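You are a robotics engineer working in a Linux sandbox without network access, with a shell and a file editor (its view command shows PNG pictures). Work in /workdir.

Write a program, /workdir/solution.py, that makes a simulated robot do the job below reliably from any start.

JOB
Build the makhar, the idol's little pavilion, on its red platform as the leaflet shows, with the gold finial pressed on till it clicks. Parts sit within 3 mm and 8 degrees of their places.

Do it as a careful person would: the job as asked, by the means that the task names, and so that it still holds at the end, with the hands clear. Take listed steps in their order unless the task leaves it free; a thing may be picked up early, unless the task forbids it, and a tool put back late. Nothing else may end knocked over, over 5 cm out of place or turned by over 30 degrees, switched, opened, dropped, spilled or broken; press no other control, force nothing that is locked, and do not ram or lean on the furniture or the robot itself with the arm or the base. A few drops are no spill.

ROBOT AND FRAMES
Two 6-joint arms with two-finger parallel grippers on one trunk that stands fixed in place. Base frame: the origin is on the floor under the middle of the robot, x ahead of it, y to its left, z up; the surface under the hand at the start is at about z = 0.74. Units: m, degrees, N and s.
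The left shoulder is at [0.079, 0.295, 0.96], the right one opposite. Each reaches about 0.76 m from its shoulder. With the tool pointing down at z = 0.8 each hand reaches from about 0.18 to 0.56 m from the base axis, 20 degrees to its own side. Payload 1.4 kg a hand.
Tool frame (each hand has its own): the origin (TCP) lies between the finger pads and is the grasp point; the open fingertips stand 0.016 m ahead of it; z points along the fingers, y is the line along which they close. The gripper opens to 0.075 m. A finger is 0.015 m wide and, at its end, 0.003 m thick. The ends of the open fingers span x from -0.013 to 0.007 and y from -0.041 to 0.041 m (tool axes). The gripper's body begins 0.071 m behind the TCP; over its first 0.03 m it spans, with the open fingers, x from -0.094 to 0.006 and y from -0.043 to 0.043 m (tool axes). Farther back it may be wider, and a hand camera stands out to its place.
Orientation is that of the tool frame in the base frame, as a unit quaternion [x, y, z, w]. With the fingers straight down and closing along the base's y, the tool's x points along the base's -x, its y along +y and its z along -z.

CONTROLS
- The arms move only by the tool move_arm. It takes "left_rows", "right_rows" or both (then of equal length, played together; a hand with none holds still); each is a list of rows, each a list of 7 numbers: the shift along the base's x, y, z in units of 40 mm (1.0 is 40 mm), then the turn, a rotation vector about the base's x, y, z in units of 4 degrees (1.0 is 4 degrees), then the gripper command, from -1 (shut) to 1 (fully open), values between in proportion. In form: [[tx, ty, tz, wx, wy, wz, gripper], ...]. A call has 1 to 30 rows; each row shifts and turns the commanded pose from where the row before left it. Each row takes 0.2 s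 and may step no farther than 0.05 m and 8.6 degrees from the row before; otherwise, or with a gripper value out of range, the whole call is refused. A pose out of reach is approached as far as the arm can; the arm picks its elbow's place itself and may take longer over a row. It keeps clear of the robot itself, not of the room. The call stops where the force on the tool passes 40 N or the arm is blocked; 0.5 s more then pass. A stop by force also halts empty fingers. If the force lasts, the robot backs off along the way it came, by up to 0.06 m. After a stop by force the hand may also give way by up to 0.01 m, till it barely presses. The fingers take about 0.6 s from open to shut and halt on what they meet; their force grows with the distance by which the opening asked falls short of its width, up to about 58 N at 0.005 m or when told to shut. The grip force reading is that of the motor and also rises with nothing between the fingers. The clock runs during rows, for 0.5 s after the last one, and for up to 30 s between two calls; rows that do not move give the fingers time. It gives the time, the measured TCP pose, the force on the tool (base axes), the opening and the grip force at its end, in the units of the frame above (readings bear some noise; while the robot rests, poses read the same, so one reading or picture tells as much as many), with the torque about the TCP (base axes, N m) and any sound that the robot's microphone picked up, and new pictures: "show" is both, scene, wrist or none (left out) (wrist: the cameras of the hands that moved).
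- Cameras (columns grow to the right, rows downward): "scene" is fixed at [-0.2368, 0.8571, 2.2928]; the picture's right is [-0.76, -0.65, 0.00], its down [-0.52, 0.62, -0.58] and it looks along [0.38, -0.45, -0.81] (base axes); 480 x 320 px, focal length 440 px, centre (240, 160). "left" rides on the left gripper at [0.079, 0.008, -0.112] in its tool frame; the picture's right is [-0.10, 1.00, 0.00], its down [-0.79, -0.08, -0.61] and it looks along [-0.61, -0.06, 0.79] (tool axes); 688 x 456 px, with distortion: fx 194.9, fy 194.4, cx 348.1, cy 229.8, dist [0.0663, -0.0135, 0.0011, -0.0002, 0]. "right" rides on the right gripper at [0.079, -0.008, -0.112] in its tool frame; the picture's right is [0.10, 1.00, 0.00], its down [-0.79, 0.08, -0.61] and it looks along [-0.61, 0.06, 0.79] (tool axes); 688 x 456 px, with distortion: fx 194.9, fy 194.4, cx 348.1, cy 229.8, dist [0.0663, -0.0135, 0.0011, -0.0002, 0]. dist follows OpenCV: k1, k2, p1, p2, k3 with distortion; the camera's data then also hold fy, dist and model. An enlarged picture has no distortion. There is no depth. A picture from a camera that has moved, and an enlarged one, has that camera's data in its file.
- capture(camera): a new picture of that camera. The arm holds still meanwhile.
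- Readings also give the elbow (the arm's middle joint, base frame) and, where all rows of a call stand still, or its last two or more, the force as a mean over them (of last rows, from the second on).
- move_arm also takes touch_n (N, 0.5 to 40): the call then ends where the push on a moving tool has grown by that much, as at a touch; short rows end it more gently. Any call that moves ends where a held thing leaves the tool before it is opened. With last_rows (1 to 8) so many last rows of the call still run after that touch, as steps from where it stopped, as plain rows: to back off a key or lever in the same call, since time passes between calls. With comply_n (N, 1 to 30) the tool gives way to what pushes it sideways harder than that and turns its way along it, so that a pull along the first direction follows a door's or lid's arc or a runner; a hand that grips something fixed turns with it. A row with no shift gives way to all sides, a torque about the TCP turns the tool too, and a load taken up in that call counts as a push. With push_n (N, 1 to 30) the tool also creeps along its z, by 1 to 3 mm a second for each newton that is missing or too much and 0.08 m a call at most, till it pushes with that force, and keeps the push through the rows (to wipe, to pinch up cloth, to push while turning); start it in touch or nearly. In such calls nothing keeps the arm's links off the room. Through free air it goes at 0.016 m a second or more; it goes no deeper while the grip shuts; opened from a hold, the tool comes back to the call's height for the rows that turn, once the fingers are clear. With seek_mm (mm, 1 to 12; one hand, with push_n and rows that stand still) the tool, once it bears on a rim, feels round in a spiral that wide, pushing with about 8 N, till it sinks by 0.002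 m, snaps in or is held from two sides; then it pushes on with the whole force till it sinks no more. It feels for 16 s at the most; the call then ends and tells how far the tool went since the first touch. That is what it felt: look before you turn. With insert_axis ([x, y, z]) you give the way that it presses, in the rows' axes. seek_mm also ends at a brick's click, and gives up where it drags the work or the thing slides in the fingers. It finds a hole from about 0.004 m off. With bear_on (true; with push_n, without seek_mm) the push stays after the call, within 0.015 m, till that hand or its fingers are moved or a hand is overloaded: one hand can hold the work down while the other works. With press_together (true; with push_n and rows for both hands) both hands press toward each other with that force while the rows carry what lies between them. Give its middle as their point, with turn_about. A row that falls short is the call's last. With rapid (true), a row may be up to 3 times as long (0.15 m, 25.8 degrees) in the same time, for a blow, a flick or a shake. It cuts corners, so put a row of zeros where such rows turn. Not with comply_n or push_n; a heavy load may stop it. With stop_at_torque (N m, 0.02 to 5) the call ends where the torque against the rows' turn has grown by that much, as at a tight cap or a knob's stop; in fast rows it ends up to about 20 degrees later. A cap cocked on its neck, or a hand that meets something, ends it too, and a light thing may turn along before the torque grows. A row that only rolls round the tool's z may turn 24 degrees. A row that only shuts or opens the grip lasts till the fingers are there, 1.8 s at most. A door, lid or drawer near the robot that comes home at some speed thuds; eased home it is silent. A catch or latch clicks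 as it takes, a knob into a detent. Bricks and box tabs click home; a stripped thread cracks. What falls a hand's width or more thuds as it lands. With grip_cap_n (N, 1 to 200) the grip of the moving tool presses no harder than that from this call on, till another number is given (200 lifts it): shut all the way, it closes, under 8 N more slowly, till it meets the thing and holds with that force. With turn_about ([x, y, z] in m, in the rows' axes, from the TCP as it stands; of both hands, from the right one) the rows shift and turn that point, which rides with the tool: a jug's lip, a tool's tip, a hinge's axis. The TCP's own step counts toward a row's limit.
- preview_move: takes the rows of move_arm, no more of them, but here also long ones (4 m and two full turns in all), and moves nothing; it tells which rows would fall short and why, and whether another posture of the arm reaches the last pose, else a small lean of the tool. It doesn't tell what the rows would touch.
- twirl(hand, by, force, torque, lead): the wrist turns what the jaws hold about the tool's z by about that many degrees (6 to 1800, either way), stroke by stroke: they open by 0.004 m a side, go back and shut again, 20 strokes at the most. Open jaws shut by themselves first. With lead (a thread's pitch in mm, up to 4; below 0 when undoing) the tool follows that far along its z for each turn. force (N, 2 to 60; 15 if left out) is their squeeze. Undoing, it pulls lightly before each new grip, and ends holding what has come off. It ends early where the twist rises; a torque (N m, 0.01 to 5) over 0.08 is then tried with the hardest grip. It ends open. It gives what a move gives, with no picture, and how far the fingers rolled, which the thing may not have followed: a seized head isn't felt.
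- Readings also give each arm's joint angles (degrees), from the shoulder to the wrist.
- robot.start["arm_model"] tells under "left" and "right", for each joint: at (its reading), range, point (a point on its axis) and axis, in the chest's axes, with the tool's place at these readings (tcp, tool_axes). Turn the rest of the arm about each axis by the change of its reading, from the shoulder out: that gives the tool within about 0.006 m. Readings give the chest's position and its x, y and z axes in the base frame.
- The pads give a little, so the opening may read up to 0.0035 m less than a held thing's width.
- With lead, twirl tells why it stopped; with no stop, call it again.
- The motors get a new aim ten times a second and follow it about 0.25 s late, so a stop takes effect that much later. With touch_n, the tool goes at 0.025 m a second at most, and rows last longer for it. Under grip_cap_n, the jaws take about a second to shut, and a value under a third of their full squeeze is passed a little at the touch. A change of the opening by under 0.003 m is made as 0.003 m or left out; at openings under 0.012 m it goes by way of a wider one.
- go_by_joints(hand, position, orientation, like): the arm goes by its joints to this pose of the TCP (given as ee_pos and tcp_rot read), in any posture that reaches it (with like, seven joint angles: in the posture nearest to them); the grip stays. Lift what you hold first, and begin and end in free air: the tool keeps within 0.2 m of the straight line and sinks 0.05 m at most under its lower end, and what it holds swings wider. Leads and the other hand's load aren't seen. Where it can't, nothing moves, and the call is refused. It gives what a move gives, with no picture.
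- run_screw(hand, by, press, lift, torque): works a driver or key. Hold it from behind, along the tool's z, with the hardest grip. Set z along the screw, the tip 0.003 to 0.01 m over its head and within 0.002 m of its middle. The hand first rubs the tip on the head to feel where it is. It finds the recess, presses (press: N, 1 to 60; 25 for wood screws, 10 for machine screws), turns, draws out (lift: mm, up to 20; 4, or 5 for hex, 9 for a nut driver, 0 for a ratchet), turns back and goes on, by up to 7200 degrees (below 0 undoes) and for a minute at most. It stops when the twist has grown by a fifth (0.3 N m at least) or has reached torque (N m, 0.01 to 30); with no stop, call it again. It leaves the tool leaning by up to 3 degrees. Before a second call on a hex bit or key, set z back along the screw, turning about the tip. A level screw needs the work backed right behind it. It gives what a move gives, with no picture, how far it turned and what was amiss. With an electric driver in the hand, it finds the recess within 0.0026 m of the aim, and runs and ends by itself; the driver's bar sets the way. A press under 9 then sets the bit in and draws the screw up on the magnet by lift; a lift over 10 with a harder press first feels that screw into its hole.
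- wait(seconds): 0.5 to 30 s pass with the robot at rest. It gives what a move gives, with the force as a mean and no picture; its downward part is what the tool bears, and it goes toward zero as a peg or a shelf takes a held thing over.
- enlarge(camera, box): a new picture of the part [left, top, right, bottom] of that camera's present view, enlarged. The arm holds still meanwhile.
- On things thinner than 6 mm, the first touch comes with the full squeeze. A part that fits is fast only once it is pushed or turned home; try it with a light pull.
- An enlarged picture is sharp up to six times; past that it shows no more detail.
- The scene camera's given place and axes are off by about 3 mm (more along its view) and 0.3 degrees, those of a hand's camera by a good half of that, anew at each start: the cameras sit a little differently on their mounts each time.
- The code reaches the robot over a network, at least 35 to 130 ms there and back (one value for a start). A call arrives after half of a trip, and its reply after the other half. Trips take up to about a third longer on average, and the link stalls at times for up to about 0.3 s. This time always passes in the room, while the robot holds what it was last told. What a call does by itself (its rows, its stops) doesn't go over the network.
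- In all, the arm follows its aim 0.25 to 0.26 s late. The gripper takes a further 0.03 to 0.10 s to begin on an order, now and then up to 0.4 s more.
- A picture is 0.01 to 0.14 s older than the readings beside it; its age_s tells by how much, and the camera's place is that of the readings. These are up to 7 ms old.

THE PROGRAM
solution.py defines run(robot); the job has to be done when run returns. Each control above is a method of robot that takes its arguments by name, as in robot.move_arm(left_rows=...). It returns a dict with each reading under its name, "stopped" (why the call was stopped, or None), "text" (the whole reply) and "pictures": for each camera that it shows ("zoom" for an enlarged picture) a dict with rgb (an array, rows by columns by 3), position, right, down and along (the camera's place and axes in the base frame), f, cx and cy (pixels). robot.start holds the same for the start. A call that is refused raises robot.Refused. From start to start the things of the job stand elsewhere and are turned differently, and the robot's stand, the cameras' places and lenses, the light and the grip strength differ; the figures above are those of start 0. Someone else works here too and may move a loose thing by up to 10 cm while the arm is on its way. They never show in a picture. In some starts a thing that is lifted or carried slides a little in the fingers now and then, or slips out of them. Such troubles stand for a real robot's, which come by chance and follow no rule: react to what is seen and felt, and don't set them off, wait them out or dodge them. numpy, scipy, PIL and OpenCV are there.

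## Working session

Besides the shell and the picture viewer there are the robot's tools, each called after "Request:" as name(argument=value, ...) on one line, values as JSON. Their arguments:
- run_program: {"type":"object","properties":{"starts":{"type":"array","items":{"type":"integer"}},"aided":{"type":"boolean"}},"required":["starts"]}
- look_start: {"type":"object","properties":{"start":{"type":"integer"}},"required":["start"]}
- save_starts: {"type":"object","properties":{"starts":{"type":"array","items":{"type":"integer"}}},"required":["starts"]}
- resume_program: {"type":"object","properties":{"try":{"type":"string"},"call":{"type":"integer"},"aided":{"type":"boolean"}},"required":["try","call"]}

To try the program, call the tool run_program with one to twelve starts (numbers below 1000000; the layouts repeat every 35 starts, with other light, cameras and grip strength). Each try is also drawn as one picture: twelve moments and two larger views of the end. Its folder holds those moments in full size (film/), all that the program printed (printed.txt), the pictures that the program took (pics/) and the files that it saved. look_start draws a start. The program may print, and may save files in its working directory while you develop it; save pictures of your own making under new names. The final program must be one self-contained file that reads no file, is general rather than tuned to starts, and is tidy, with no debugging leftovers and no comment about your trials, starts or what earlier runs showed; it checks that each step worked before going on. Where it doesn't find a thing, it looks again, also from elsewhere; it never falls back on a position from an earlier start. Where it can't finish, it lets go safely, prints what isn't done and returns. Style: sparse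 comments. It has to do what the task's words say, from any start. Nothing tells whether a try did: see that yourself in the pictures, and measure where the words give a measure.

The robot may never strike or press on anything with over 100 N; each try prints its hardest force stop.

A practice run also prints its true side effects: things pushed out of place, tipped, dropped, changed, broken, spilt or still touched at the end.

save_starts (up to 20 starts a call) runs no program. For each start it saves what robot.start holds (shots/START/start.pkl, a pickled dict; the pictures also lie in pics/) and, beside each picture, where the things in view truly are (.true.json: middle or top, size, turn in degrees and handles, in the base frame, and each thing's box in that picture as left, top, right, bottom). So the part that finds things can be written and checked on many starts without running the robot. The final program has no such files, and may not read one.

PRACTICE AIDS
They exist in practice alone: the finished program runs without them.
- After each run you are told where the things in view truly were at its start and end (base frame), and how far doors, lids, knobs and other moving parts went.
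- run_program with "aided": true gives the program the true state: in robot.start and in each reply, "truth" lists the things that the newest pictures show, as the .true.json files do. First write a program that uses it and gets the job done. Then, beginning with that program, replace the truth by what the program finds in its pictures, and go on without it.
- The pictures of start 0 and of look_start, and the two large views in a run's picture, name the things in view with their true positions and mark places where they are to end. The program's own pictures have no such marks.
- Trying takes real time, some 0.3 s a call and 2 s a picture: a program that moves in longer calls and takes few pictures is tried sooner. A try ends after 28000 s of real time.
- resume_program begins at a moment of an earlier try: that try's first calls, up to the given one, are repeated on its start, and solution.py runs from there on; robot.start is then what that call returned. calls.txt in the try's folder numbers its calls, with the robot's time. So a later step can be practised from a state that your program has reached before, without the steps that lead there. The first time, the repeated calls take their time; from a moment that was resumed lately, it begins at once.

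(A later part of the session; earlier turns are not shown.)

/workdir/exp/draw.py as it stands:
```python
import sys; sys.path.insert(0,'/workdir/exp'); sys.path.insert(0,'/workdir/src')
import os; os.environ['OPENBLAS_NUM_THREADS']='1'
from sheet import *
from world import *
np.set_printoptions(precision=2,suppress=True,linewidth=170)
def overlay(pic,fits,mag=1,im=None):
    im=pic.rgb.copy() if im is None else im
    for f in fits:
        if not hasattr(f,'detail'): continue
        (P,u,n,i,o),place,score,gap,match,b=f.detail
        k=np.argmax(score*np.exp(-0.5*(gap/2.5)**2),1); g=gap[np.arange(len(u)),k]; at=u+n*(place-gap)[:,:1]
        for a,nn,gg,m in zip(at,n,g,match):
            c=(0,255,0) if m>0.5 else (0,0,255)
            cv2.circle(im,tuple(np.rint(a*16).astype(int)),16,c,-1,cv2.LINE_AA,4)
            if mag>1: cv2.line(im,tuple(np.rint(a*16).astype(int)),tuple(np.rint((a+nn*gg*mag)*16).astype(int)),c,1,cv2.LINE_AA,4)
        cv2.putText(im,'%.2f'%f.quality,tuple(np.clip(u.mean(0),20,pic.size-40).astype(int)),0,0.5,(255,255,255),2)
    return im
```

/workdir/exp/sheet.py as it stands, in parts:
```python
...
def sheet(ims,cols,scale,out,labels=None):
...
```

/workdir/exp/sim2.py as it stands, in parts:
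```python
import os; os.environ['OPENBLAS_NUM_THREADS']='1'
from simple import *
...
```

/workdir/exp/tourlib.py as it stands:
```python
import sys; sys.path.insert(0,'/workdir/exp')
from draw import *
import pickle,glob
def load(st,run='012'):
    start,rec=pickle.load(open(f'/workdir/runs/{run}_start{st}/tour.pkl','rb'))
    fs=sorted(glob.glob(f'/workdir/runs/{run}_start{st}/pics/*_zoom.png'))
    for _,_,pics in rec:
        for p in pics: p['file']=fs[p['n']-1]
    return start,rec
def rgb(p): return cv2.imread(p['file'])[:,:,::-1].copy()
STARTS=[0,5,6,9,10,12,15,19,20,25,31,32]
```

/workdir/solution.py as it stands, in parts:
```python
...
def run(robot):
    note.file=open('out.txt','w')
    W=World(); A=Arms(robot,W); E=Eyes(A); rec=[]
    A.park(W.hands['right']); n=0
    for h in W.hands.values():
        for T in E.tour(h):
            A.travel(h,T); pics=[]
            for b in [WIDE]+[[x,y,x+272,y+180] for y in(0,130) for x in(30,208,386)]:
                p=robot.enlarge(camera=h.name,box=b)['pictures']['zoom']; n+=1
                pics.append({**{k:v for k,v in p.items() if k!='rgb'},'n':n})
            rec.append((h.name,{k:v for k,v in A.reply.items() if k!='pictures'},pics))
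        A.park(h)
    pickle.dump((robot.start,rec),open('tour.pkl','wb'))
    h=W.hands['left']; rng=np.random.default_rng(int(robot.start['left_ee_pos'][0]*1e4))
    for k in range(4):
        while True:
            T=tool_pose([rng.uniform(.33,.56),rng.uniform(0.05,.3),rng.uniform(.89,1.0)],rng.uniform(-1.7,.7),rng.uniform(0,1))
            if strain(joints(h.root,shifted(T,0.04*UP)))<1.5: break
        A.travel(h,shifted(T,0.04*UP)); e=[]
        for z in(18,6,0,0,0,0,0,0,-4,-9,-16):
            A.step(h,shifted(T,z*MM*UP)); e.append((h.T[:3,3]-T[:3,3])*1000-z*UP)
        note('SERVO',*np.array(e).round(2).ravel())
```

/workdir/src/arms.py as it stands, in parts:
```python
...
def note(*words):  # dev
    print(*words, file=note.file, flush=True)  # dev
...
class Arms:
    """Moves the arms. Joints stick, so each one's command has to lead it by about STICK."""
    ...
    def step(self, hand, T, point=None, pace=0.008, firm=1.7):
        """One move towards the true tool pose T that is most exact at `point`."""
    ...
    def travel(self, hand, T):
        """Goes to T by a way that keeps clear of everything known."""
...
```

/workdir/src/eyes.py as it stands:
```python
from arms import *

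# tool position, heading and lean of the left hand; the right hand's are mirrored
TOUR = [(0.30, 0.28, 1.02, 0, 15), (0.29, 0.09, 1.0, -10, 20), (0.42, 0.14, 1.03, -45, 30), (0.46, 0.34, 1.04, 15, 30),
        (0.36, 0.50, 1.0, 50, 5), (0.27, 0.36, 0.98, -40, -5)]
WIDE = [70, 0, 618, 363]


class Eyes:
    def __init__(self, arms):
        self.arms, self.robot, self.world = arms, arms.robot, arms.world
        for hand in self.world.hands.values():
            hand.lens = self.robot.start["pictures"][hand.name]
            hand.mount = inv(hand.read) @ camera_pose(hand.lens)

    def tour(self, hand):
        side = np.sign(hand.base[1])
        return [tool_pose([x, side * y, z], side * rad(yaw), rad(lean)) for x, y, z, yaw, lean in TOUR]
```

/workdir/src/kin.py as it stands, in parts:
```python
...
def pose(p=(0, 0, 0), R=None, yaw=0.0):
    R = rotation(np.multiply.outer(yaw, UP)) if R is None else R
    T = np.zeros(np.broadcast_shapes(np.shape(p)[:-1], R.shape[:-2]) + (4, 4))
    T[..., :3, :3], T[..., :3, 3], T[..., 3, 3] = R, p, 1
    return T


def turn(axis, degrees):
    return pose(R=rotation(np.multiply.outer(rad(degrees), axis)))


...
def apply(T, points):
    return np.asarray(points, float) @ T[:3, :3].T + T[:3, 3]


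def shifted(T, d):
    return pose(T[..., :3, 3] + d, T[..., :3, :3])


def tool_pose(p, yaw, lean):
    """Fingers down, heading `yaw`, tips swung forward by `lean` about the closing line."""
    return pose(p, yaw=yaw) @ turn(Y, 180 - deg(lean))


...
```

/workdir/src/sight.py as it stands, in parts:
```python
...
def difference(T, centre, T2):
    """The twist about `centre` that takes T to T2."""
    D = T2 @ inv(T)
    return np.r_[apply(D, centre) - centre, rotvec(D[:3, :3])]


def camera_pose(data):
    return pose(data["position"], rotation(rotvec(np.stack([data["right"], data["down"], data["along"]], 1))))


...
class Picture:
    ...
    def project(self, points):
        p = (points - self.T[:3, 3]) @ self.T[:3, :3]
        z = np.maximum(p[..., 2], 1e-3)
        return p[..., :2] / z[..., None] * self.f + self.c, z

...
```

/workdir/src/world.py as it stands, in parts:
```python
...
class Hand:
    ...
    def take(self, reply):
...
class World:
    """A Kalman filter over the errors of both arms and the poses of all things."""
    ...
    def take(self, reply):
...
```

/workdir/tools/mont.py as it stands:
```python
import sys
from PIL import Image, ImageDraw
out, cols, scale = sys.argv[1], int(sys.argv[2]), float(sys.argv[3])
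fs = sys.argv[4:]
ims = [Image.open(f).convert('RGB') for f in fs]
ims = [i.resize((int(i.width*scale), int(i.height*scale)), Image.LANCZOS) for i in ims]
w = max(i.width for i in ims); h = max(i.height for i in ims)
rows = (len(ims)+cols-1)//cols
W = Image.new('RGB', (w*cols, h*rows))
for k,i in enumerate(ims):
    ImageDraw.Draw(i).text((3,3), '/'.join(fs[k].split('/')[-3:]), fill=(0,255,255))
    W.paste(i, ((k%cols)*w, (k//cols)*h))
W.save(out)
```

View /tmp/a.png

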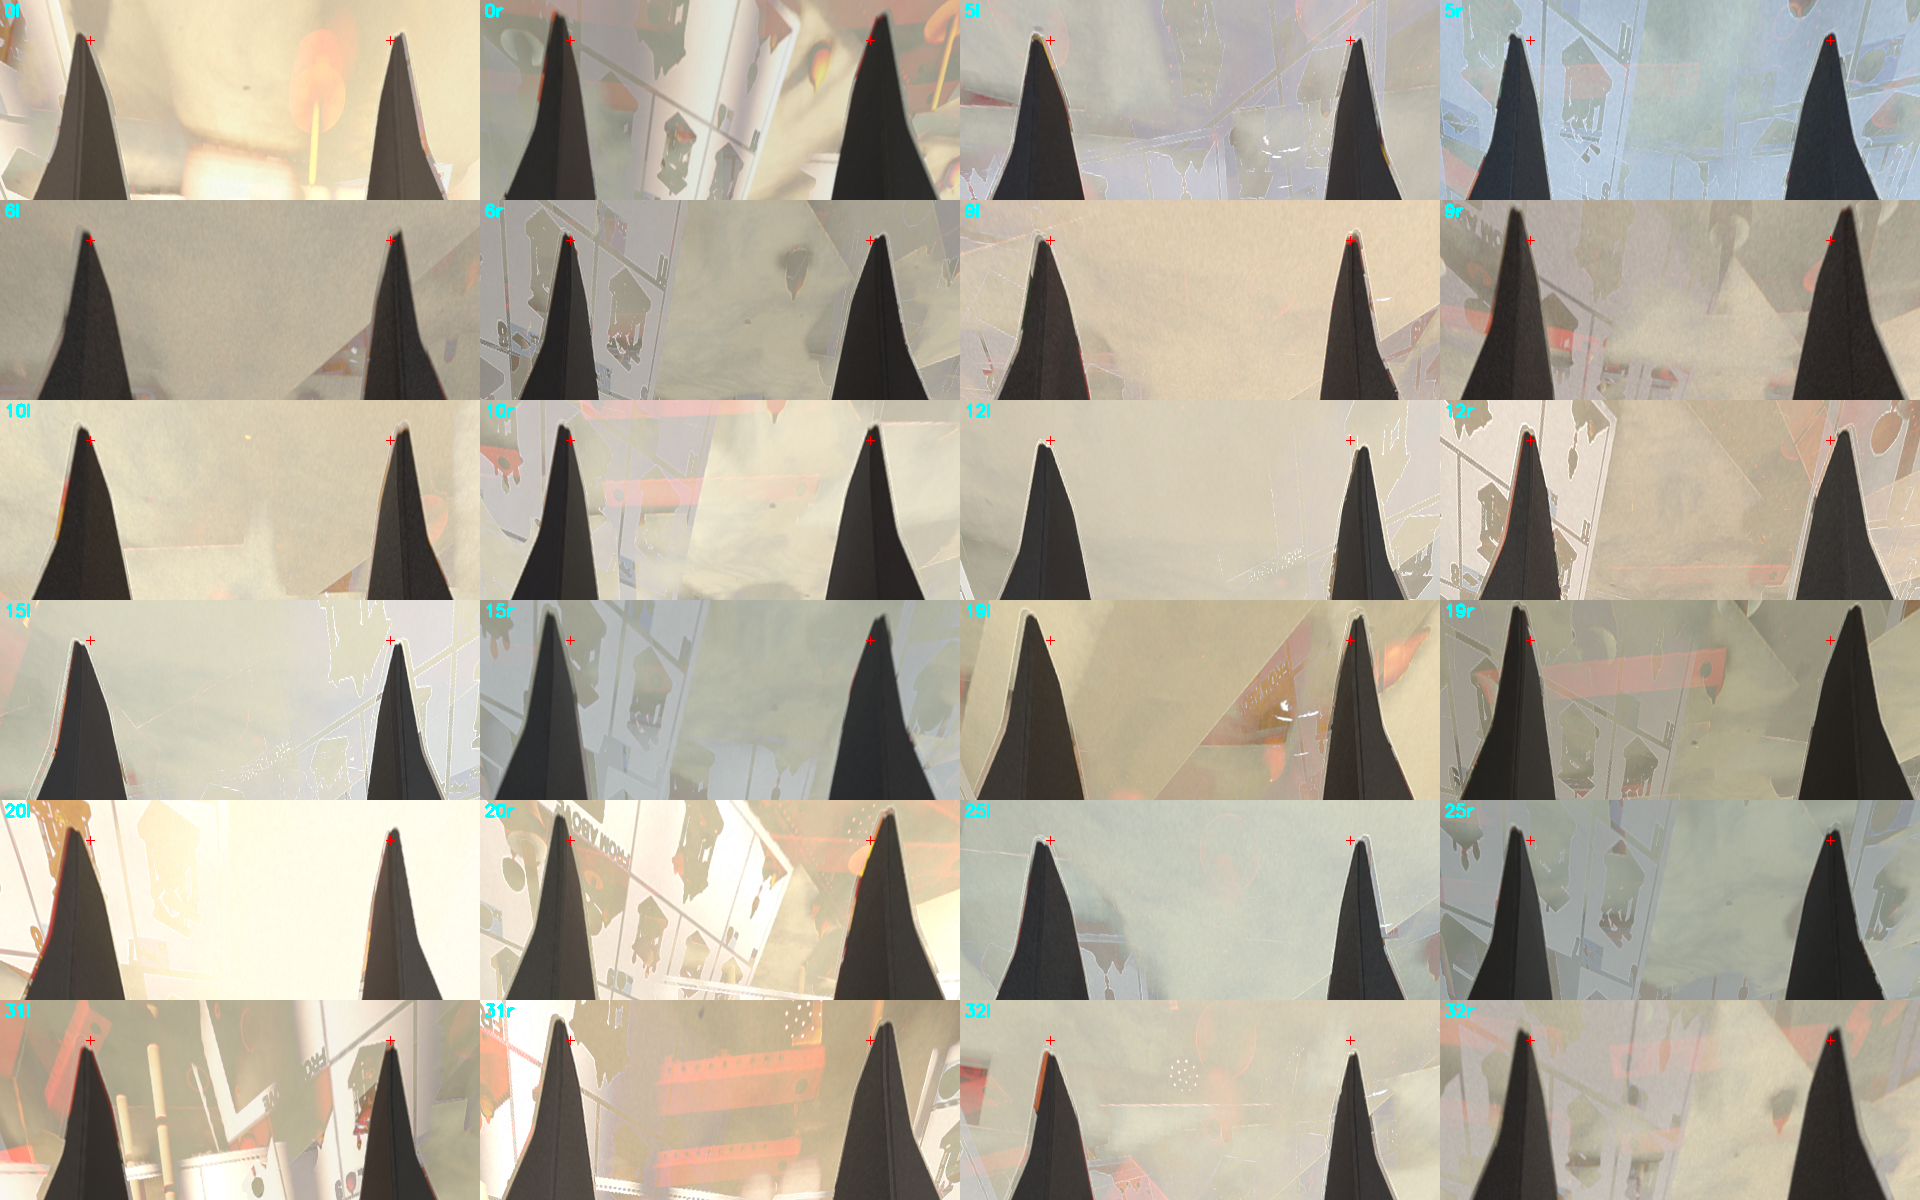

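```bash
cd /workdir; cat > /tmp/t.py <<'E'
import sys; sys.path.insert(0,'/workdir/exp')
from tourlib import *
start,rec=load(0); W=World()
print({k:v for k,v in rec[0][2][0].items()}); print(rec[0][1]['left_tcp_rot'],rec[0][1]['left_ee_pos'])
print({k:v for k,v in start['pictures']['left'].items() if k!='rgb'})
for k in range(6):
    name,r,pics=rec[k]; W.take(r); h=W.hands[name]
    M=[inv(h.read)@camera_pose(p) for p in pics]
    if k==0: M0=M[0]
    D=np.array([difference(M0,M0[:3,3],m) for m in M])*np.repeat([1000,57.3],3); print(D.mean(0),D.std(0))
E
python3 /tmp/t.py; python3 tools/mont.py /tmp/a.png 2 1.3 $(ls runs/012_start25/pics/*_zoom.png | sed -n '34p;76p')
```

```text
{'position': array([0.2 , 0.29, 1.11]), 'right': array([0.09, 1.  , 0.02]), 'down': array([ 0.62, -0.07,  0.78]), 'along': array([ 0.78, -0.06, -0.62]), 'f': 253.7, 'cx': 348.4, 'cy': 283.3, 'age_s': 0.047, 'n': 1, 'file': '/workdir/runs/012_start0/pics/002_zoom.png'}
[-0.003, 0.993, -0.003, 0.121] [0.3018, 0.2782, 1.0183]
{'position': array([0.25, 0.22, 1.1 ]), 'right': array([ 0.1 ,  0.99, -0.02]), 'down': array([ 0.78, -0.07,  0.62]), 'along': array([ 0.61, -0.07, -0.79]), 'f': 194.9, 'cx': 348.1, 'cy': 229.8, 'fy': 194.4, 'dist': array([ 0.07, -0.01,  0.  , -0.  ,  0.  ]), 'model': 'radial', 'age_s': 0.03}
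[ 0.   -0.06  0.   -0.01  0.   -0.01] [0.   0.05 0.   0.01 0.   0.  ]
[ 0.23  0.08  0.41 -0.04 -0.11 -0.04] [0.05 0.05 0.06 0.01 0.01 0.  ]
[-0.24 -0.61  0.18 -0.05 -0.07  0.01] [0. 0. 0. 0. 0. 0.]
[-0.22  0.35  0.4   0.1  -0.02 -0.04] [0.   0.   0.   0.01 0.   0.01]
[ 0.22  0.59  0.22 -0.01 -0.06  0.04] [0.02 0.03 0.05 0.01 0.01 0.  ]
[ 0.4  -0.76  0.5  -0.13 -0.17  0.13] [0.17 0.13 0.08 0.02 0.02 0.06]
```

View /tmp/a.png

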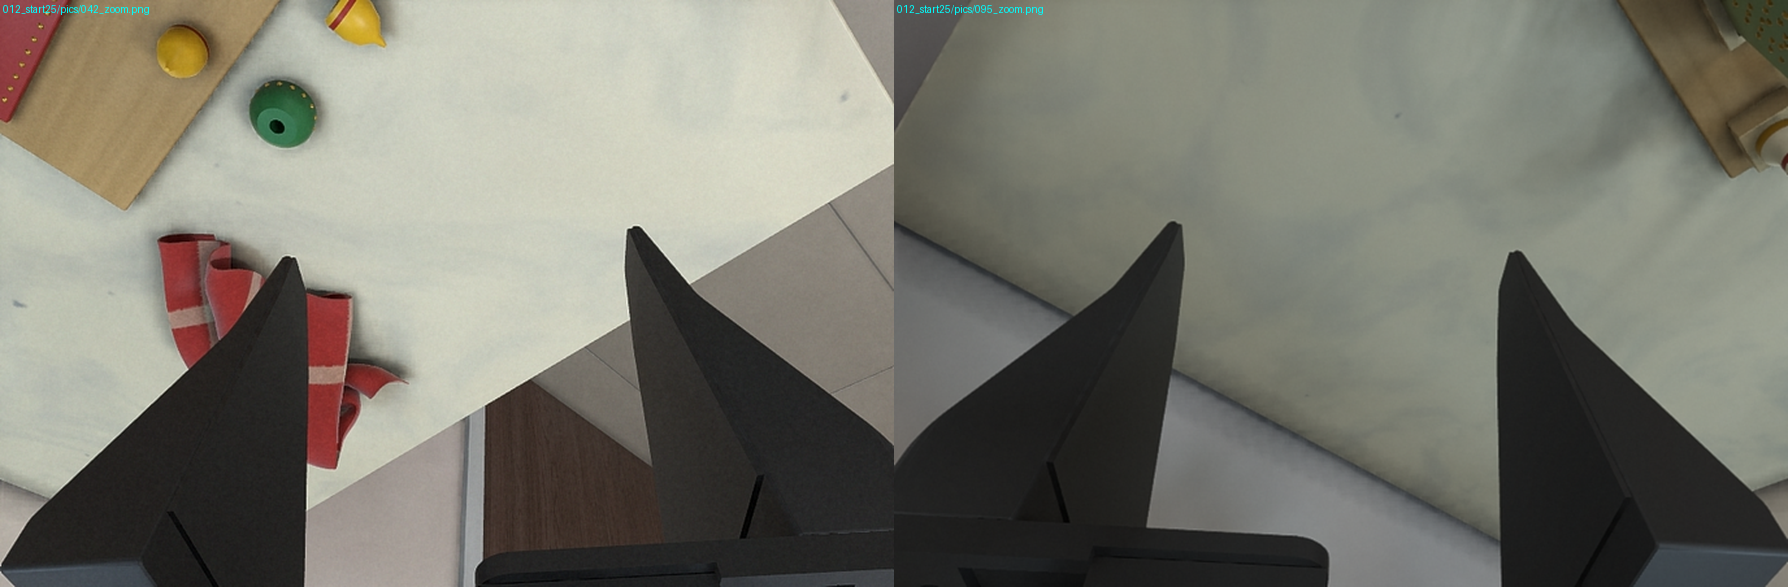

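```bash
cd /workdir; cat > solution.py <<'E'
import sys,os,pickle
os.environ['OPENBLAS_NUM_THREADS']='1'
sys.path.insert(0,'/workdir/src')
from eyes import *
np.set_printoptions(precision=2,suppress=True,linewidth=170)
def run(robot):
    note.file=open('out.txt','w')
    W=World(); A=Arms(robot,W); E=Eyes(A); rec=[]
    h=W.hands['left']; T=tool_pose([.4,.2,.95],-.5,.5)
    A.travel(h,T)
    def d(M): return difference(T,T[:3,3],M)*np.repeat([1000,57.3],3)
    for k in range(12):
        A.step(h,shifted(T,-(k%4)*0.008*UP)); a=d(h.read); out=[]
        for what in 'eeweww':
            if what=='e': out.append(d(camera_pose(robot.enlarge(camera='left',box=[300,200,420,280])['pictures']['zoom'])@inv(h.mount))-a)
            else: W.take(robot.wait(seconds=0.5)); out.append(d(h.read)-a)
        note('D',' | '.join(' '.join('%5.2f'%v for v in o[:3]) for o in out))
E
```

```text
(no output)
```

Request:
run_program(starts=[0])

```text
start 0: the program ran to its end; ended at 55 s after 85 calls; force stops 0; side effects: none; picture: runs/013_start0/film.png
truly, at the start (base frame, m): red platform middle [0.49, 0.071, 0.759], turned -92.0 degrees; yellow seat middle [0.322, 0.242, 0.761], turned -16.0 degrees; green back panel middle [0.483, -0.335, 0.812], turned 0.0 degrees; green railing middle [0.438, -0.125, 0.779], turned -90.0 degrees; green railing middle [0.438, -0.225, 0.779], turned -90.0 degrees; cream pillar middle [0.61, -0.345, 0.859], turned -90.0 degrees; cream pillar middle [0.61, -0.265, 0.859], turned -90.0 degrees; cream pillar middle [0.61, -0.185, 0.859], turned -90.0 degrees; cream pillar middle [0.61, -0.105, 0.859], turned -90.0 degrees; red beam middle [0.334, -0.175, 0.766], turned -90.0 degrees; orange arch middle [0.493,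 -0.18, 0.783], turned -90.0 degrees; red beam middle [0.388, -0.175, 0.766], turned -90.0 degrees; orange arch middle [0.549, -0.18, 0.783], turned -90.0 degrees; red roof middle [0.543, 0.315, 0.794], turned -90.0 degrees; yellow corner dome middle [0.345, 0.467, 0.768], turned 77.0 degrees; yellow corner dome middle [0.47, 0.474, 0.768], turned -78.0 degrees
truly, at the end (base frame, m): red platform middle [0.49, 0.071, 0.759], turned -92.0 degrees; yellow seat middle [0.322, 0.242, 0.761], turned -16.0 degrees; green back panel middle [0.483, -0.335, 0.812], turned 0.0 degrees; green railing middle [0.438, -0.125, 0.779], turned -90.0 degrees; green railing middle [0.438, -0.225, 0.779], turned -90.0 degrees; cream pillar middle [0.61, -0.345, 0.859], turned -90.0 degrees; cream pillar middle [0.61, -0.265, 0.859], turned -90.0 degrees; cream pillar middle [0.61, -0.185, 0.859], turned -90.0 degrees; cream pillar middle [0.61, -0.105, 0.859], turned -90.0 degrees; red beam middle [0.334, -0.175, 0.766], turned -90.0 degrees; orange arch middle [0.493, -0.18, 0.783], turned -90.0 degrees; red beam middle [0.388, -0.175, 0.766], turned -90.0 degrees; orange arch middle [0.549, -0.18, 0.783], turned -90.0 degrees; red roof middle [0.543, 0.315, 0.794], turned -90.0 degrees; yellow corner dome middle [0.345, 0.467, 0.768], turned 77.0 degrees; yellow corner dome middle [0.47, 0.474, 0.768], turned -78.0 degrees
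```

```bash
cd /workdir; grep ^D runs/013_start0/out.txt
```

```text
D  0.06 -0.40  0.30 |  0.06 -0.38  0.27 | -0.20 -0.30 -0.10 | -0.08 -0.62  0.24 | -0.20 -0.30 -0.10 | -0.20 -0.30 -0.10
D  0.21  0.02  0.73 |  0.22  0.12  0.75 |  0.00  0.10  0.00 |  0.22 -0.06  0.63 |  0.00  0.20 -0.10 |  0.00  0.20 -0.20
D -0.24 -0.31  0.29 | -0.24 -0.31  0.29 | -0.10  0.00  0.00 | -0.35 -0.29  0.26 | -0.10  0.00 -0.10 | -0.20  0.10 -0.20
D  0.12 -0.04  0.59 |  0.12 -0.13  0.58 | -0.10 -0.00 -0.10 |  0.11 -0.02  0.45 | -0.10  0.10 -0.20 | -0.20  0.10 -0.30
D -0.09 -0.40  0.24 | -0.09 -0.40  0.25 |  0.10 -0.10  0.10 | -0.07 -0.40  0.39 |  0.10 -0.10  0.20 |  0.20 -0.10  0.30
D -0.22 -0.25  0.60 | -0.22 -0.26  0.61 | -0.10 -0.10  0.00 | -0.23 -0.27  0.60 | -0.20  0.00  0.00 | -0.20  0.00  0.00
D -0.27 -0.31  0.71 | -0.27 -0.32  0.71 | -0.10  0.00 -0.10 | -0.29 -0.33  0.58 | -0.10  0.00 -0.20 | -0.20  0.00 -0.30
D  0.07 -0.42  0.62 |  0.07 -0.43  0.62 | -0.10 -0.00 -0.10 | -0.05 -0.43  0.49 | -0.20 -0.00 -0.20 | -0.20 -0.10 -0.20
D -0.34 -0.61  0.33 | -0.35 -0.73  0.33 | -0.00 -0.40  0.10 | -0.22 -0.84  0.47 | -0.00 -0.40  0.20 |  0.10 -0.40  0.40
D -0.02 -0.34  0.42 | -0.03 -0.35  0.42 |  0.00  0.00 -0.20 | -0.04 -0.34  0.29 | -0.10  0.00 -0.20 | -0.10  0.00 -0.20
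D -0.23 -0.26  0.67 | -0.23 -0.26  0.66 | -0.10  0.10 -0.10 | -0.34 -0.25  0.64 | -0.10  0.10 -0.20 | -0.20  0.10 -0.20
D -0.03 -0.33  0.46 | -0.04 -0.34  0.46 | -0.10  0.00 -0.10 | -0.15 -0.35  0.43 | -0.20  0.00 -0.20 | -0.20  0.00 -0.30
```

```bash
cd /workdir; cat > exp/fitjaw.py <<'E'
import sys; sys.path.insert(0,'/workdir/exp')
from tourlib import *
from scipy.optimize import least_squares
data=[]
for st in STARTS:
    start,rec=load(st); W=World(); W.take(start)
    for ks in (range(0,6),range(6,12)):
        name=rec[ks[0]][0]; h=W.hands[name]; mount=inv(h.read)@camera_pose(start['pictures'][name])
        ims=[rgb(rec[k][2][5]) for k in ks]
        p=rec[ks[0]][2][5]; pic=Picture({**p,'rgb':ims[4]}); pic.T=mount
        g=np.sort([i.astype('f4').mean(2) for i in ims],0)[-2]
        hi=cv2.dilate(cv2.blur(g,(5,5)),np.ones((11,11))); lo=cv2.erode(cv2.blur(g,(3,3)),np.ones((11,11)))
        G=cv2.resize(g-np.maximum((hi+lo)/2,lo+25),None,fx=4,fy=4,interpolation=cv2.INTER_CUBIC); dark=cv2.resize(lo,None,fx=4,fy=4)<0.6*np.median(g[:200])
        cs=cv2.findContours(((G<0)&dark).astype('u1'),cv2.RETR_EXTERNAL,cv2.CHAIN_APPROX_NONE)[0]
        c=np.vstack([c[:,0] for c in cs if cv2.contourArea(c)>50000]); c=(c+.5)/4-.5
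        pts={}
        for way in(-1,1):
            t=pic.project(np.array([.003,way*.039,.016]))[0]; n=c[norm(c-t,axis=1)<35]; t=n[n[:,1].argmin()]
            pts[way]=c[norm(c-t,axis=1)<130][::6]
        data.append((st,name,pic,pts,rec[ks[0]][1][name+'_width']))
def poly(p,way,w):
    xf0,xr0,t0,zk,t1,xr1,t2,y0=p
    return np.array([(xr1,y0,-38),(xr0,y0,16),(xf0,y0,16),(xf0,t0,16),(6,t1,zk),(7,t2,-38)])*[1,way,1]*MM+[0,way*w/2,0]
def dist(u,L):
    a,b=L[:-1],L[1:]; d=b-a; t=np.clip(((u[:,None]-a)*d).sum(2)/(d*d).sum(1),0,1); e=u[:,None]-a-t[...,None]*d
    n=norm(e,axis=2); k=n.argmin(1); i=np.arange(len(u)); return n[i,k]*np.sign(e[i,k,0]*d[k,1]-e[i,k,1]*d[k,0])
def res(x):
    r=[]
    for (st,name,pic,pts,w),o in zip(data,x[8:].reshape(-1,4)):
        D=pose(o[:3]*MM)@turn(pic.T[:3,2],o[3])
        for way in pts: r.append(dist(pts[way],pic.project(apply(D,poly(x[:8],way,.075)))[0]))
        r.append(o/[2,2,2,.2]*3)
    return np.concatenate(r+[[x[7]*300]])
r=least_squares(res,np.r_[3,-8,2.5,-12,7,-62,17,0,np.zeros(4*len(data))],loss='soft_l1',f_scale=.5,max_nfev=40)
print(r.x[:8],np.median(abs(r.fun))); O=r.x[8:].reshape(-1,4); print(O.mean(0),O.std(0)); print(O.T)
C=np.array([o[:3]@d[2].T[:3,:3] for o,d in zip(O,data)]); print('camera axes',C.mean(0),C.std(0))
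ims=[]
for (st,name,pic,pts,w),o in list(zip(data,O))[:4]:
    im=cv2.resize(pic.rgb,None,fx=3,fy=3); D=pose(o[:3]*MM)@turn(pic.T[:3,2],o[3])
    for way in pts: cv2.polylines(im,[np.rint(pic.project(apply(D,poly(r.x[:8],way,.075)))[0]*3+1).astype(int)],False,(255,0,0))
    ims.append(im[450:950,350:1750])
sheet(ims,2,.65,'/tmp/a.png')
E
time python3 exp/fitjaw.py
```

```text
[  6.49  -5.22   2.66 -10.44   7.7  -49.41  18.38  -0.  ] 0.2544230722276364
[ 1.12 -0.29 -0.41  1.43] [4.6  1.15 3.47 3.44]
[[ -0.41   0.46   0.83  -1.51   4.73  -2.04  -1.83   1.84  10.34  -2.9   -0.49  -1.56  -0.66   2.19   4.44   3.21  17.85   1.39  -0.61  -1.09  -2.75   1.14  -3.77
   -1.83]
 [  0.02  -0.24  -0.61  -2.    -0.05   0.63  -0.92  -0.22   0.67  -0.58   1.16   1.45   0.11  -1.06  -0.58   0.77  -4.25   0.41   0.47  -1.63  -0.62   0.23   0.05
   -0.16]
 [ -1.33   0.98  -3.88   0.1    6.14   0.83   0.04  -0.42   1.34   4.16  -4.49   1.02  -2.88  -1.43   5.11  -1.61 -11.69  -0.7   -3.38   0.03   0.79  -1.07  -0.15
    2.7 ]
 [  0.03  -0.12  -0.07  -0.11   8.41  -0.    -0.01  -0.12  11.56   0.02   0.06  -0.07  -0.03   0.14   5.05  -0.2   10.16  -0.13   0.03  -0.26   0.24   0.02   0.05
   -0.29]]
camera axes [-0.4  -0.63 -1.  ] [1.42 3.31 4.63]
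real	0m22.860s
user	0m22.238s
sys	0m0.184s
```

View /tmp/a.png

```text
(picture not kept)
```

```bash
cd /workdir; sed -i 's/^def poly(p,way,w):/data=[d for k,d in enumerate(data) if k not in(4,8,14,16)]\ndef poly(p,way,w):/' exp/fitjaw.py; sed -i 's/max_nfev=40/max_nfev=80/' exp/fitjaw.py; python3 exp/fitjaw.py
```

```text
[  5.61  -5.99   2.72 -11.29   7.3  -49.38  17.31   0.  ] 0.15456564857915667
[ 0.19 -0.14 -0.47 -0.03] [1.8  0.85 2.07 0.11]
[[ 0.29  1.16  1.53 -0.8  -1.32 -1.12  2.53 -2.18  0.21 -0.84  0.05  2.88  3.9   2.08  0.1  -0.38 -2.03  1.84 -3.05 -1.12]
 [ 0.03 -0.25 -0.61 -2.01  0.62 -0.92 -0.22 -0.58  1.16  1.45  0.12 -1.06  0.76  0.41  0.48 -1.63 -0.62  0.22  0.06 -0.16]
 [-1.25  1.04 -3.82  0.17  0.9   0.11 -0.37  4.23 -4.42  1.09 -2.81 -1.38 -1.57 -0.64 -3.31  0.09  0.86 -1.01 -0.07  2.77]
 [-0.01 -0.07 -0.12 -0.07  0.05 -0.07 -0.06  0.07  0.01 -0.   -0.09  0.19 -0.13 -0.07 -0.01 -0.22  0.18  0.08  0.01 -0.23]]
camera axes [-0.08  0.13 -0.49] [0.87 1.38 2.36]
```

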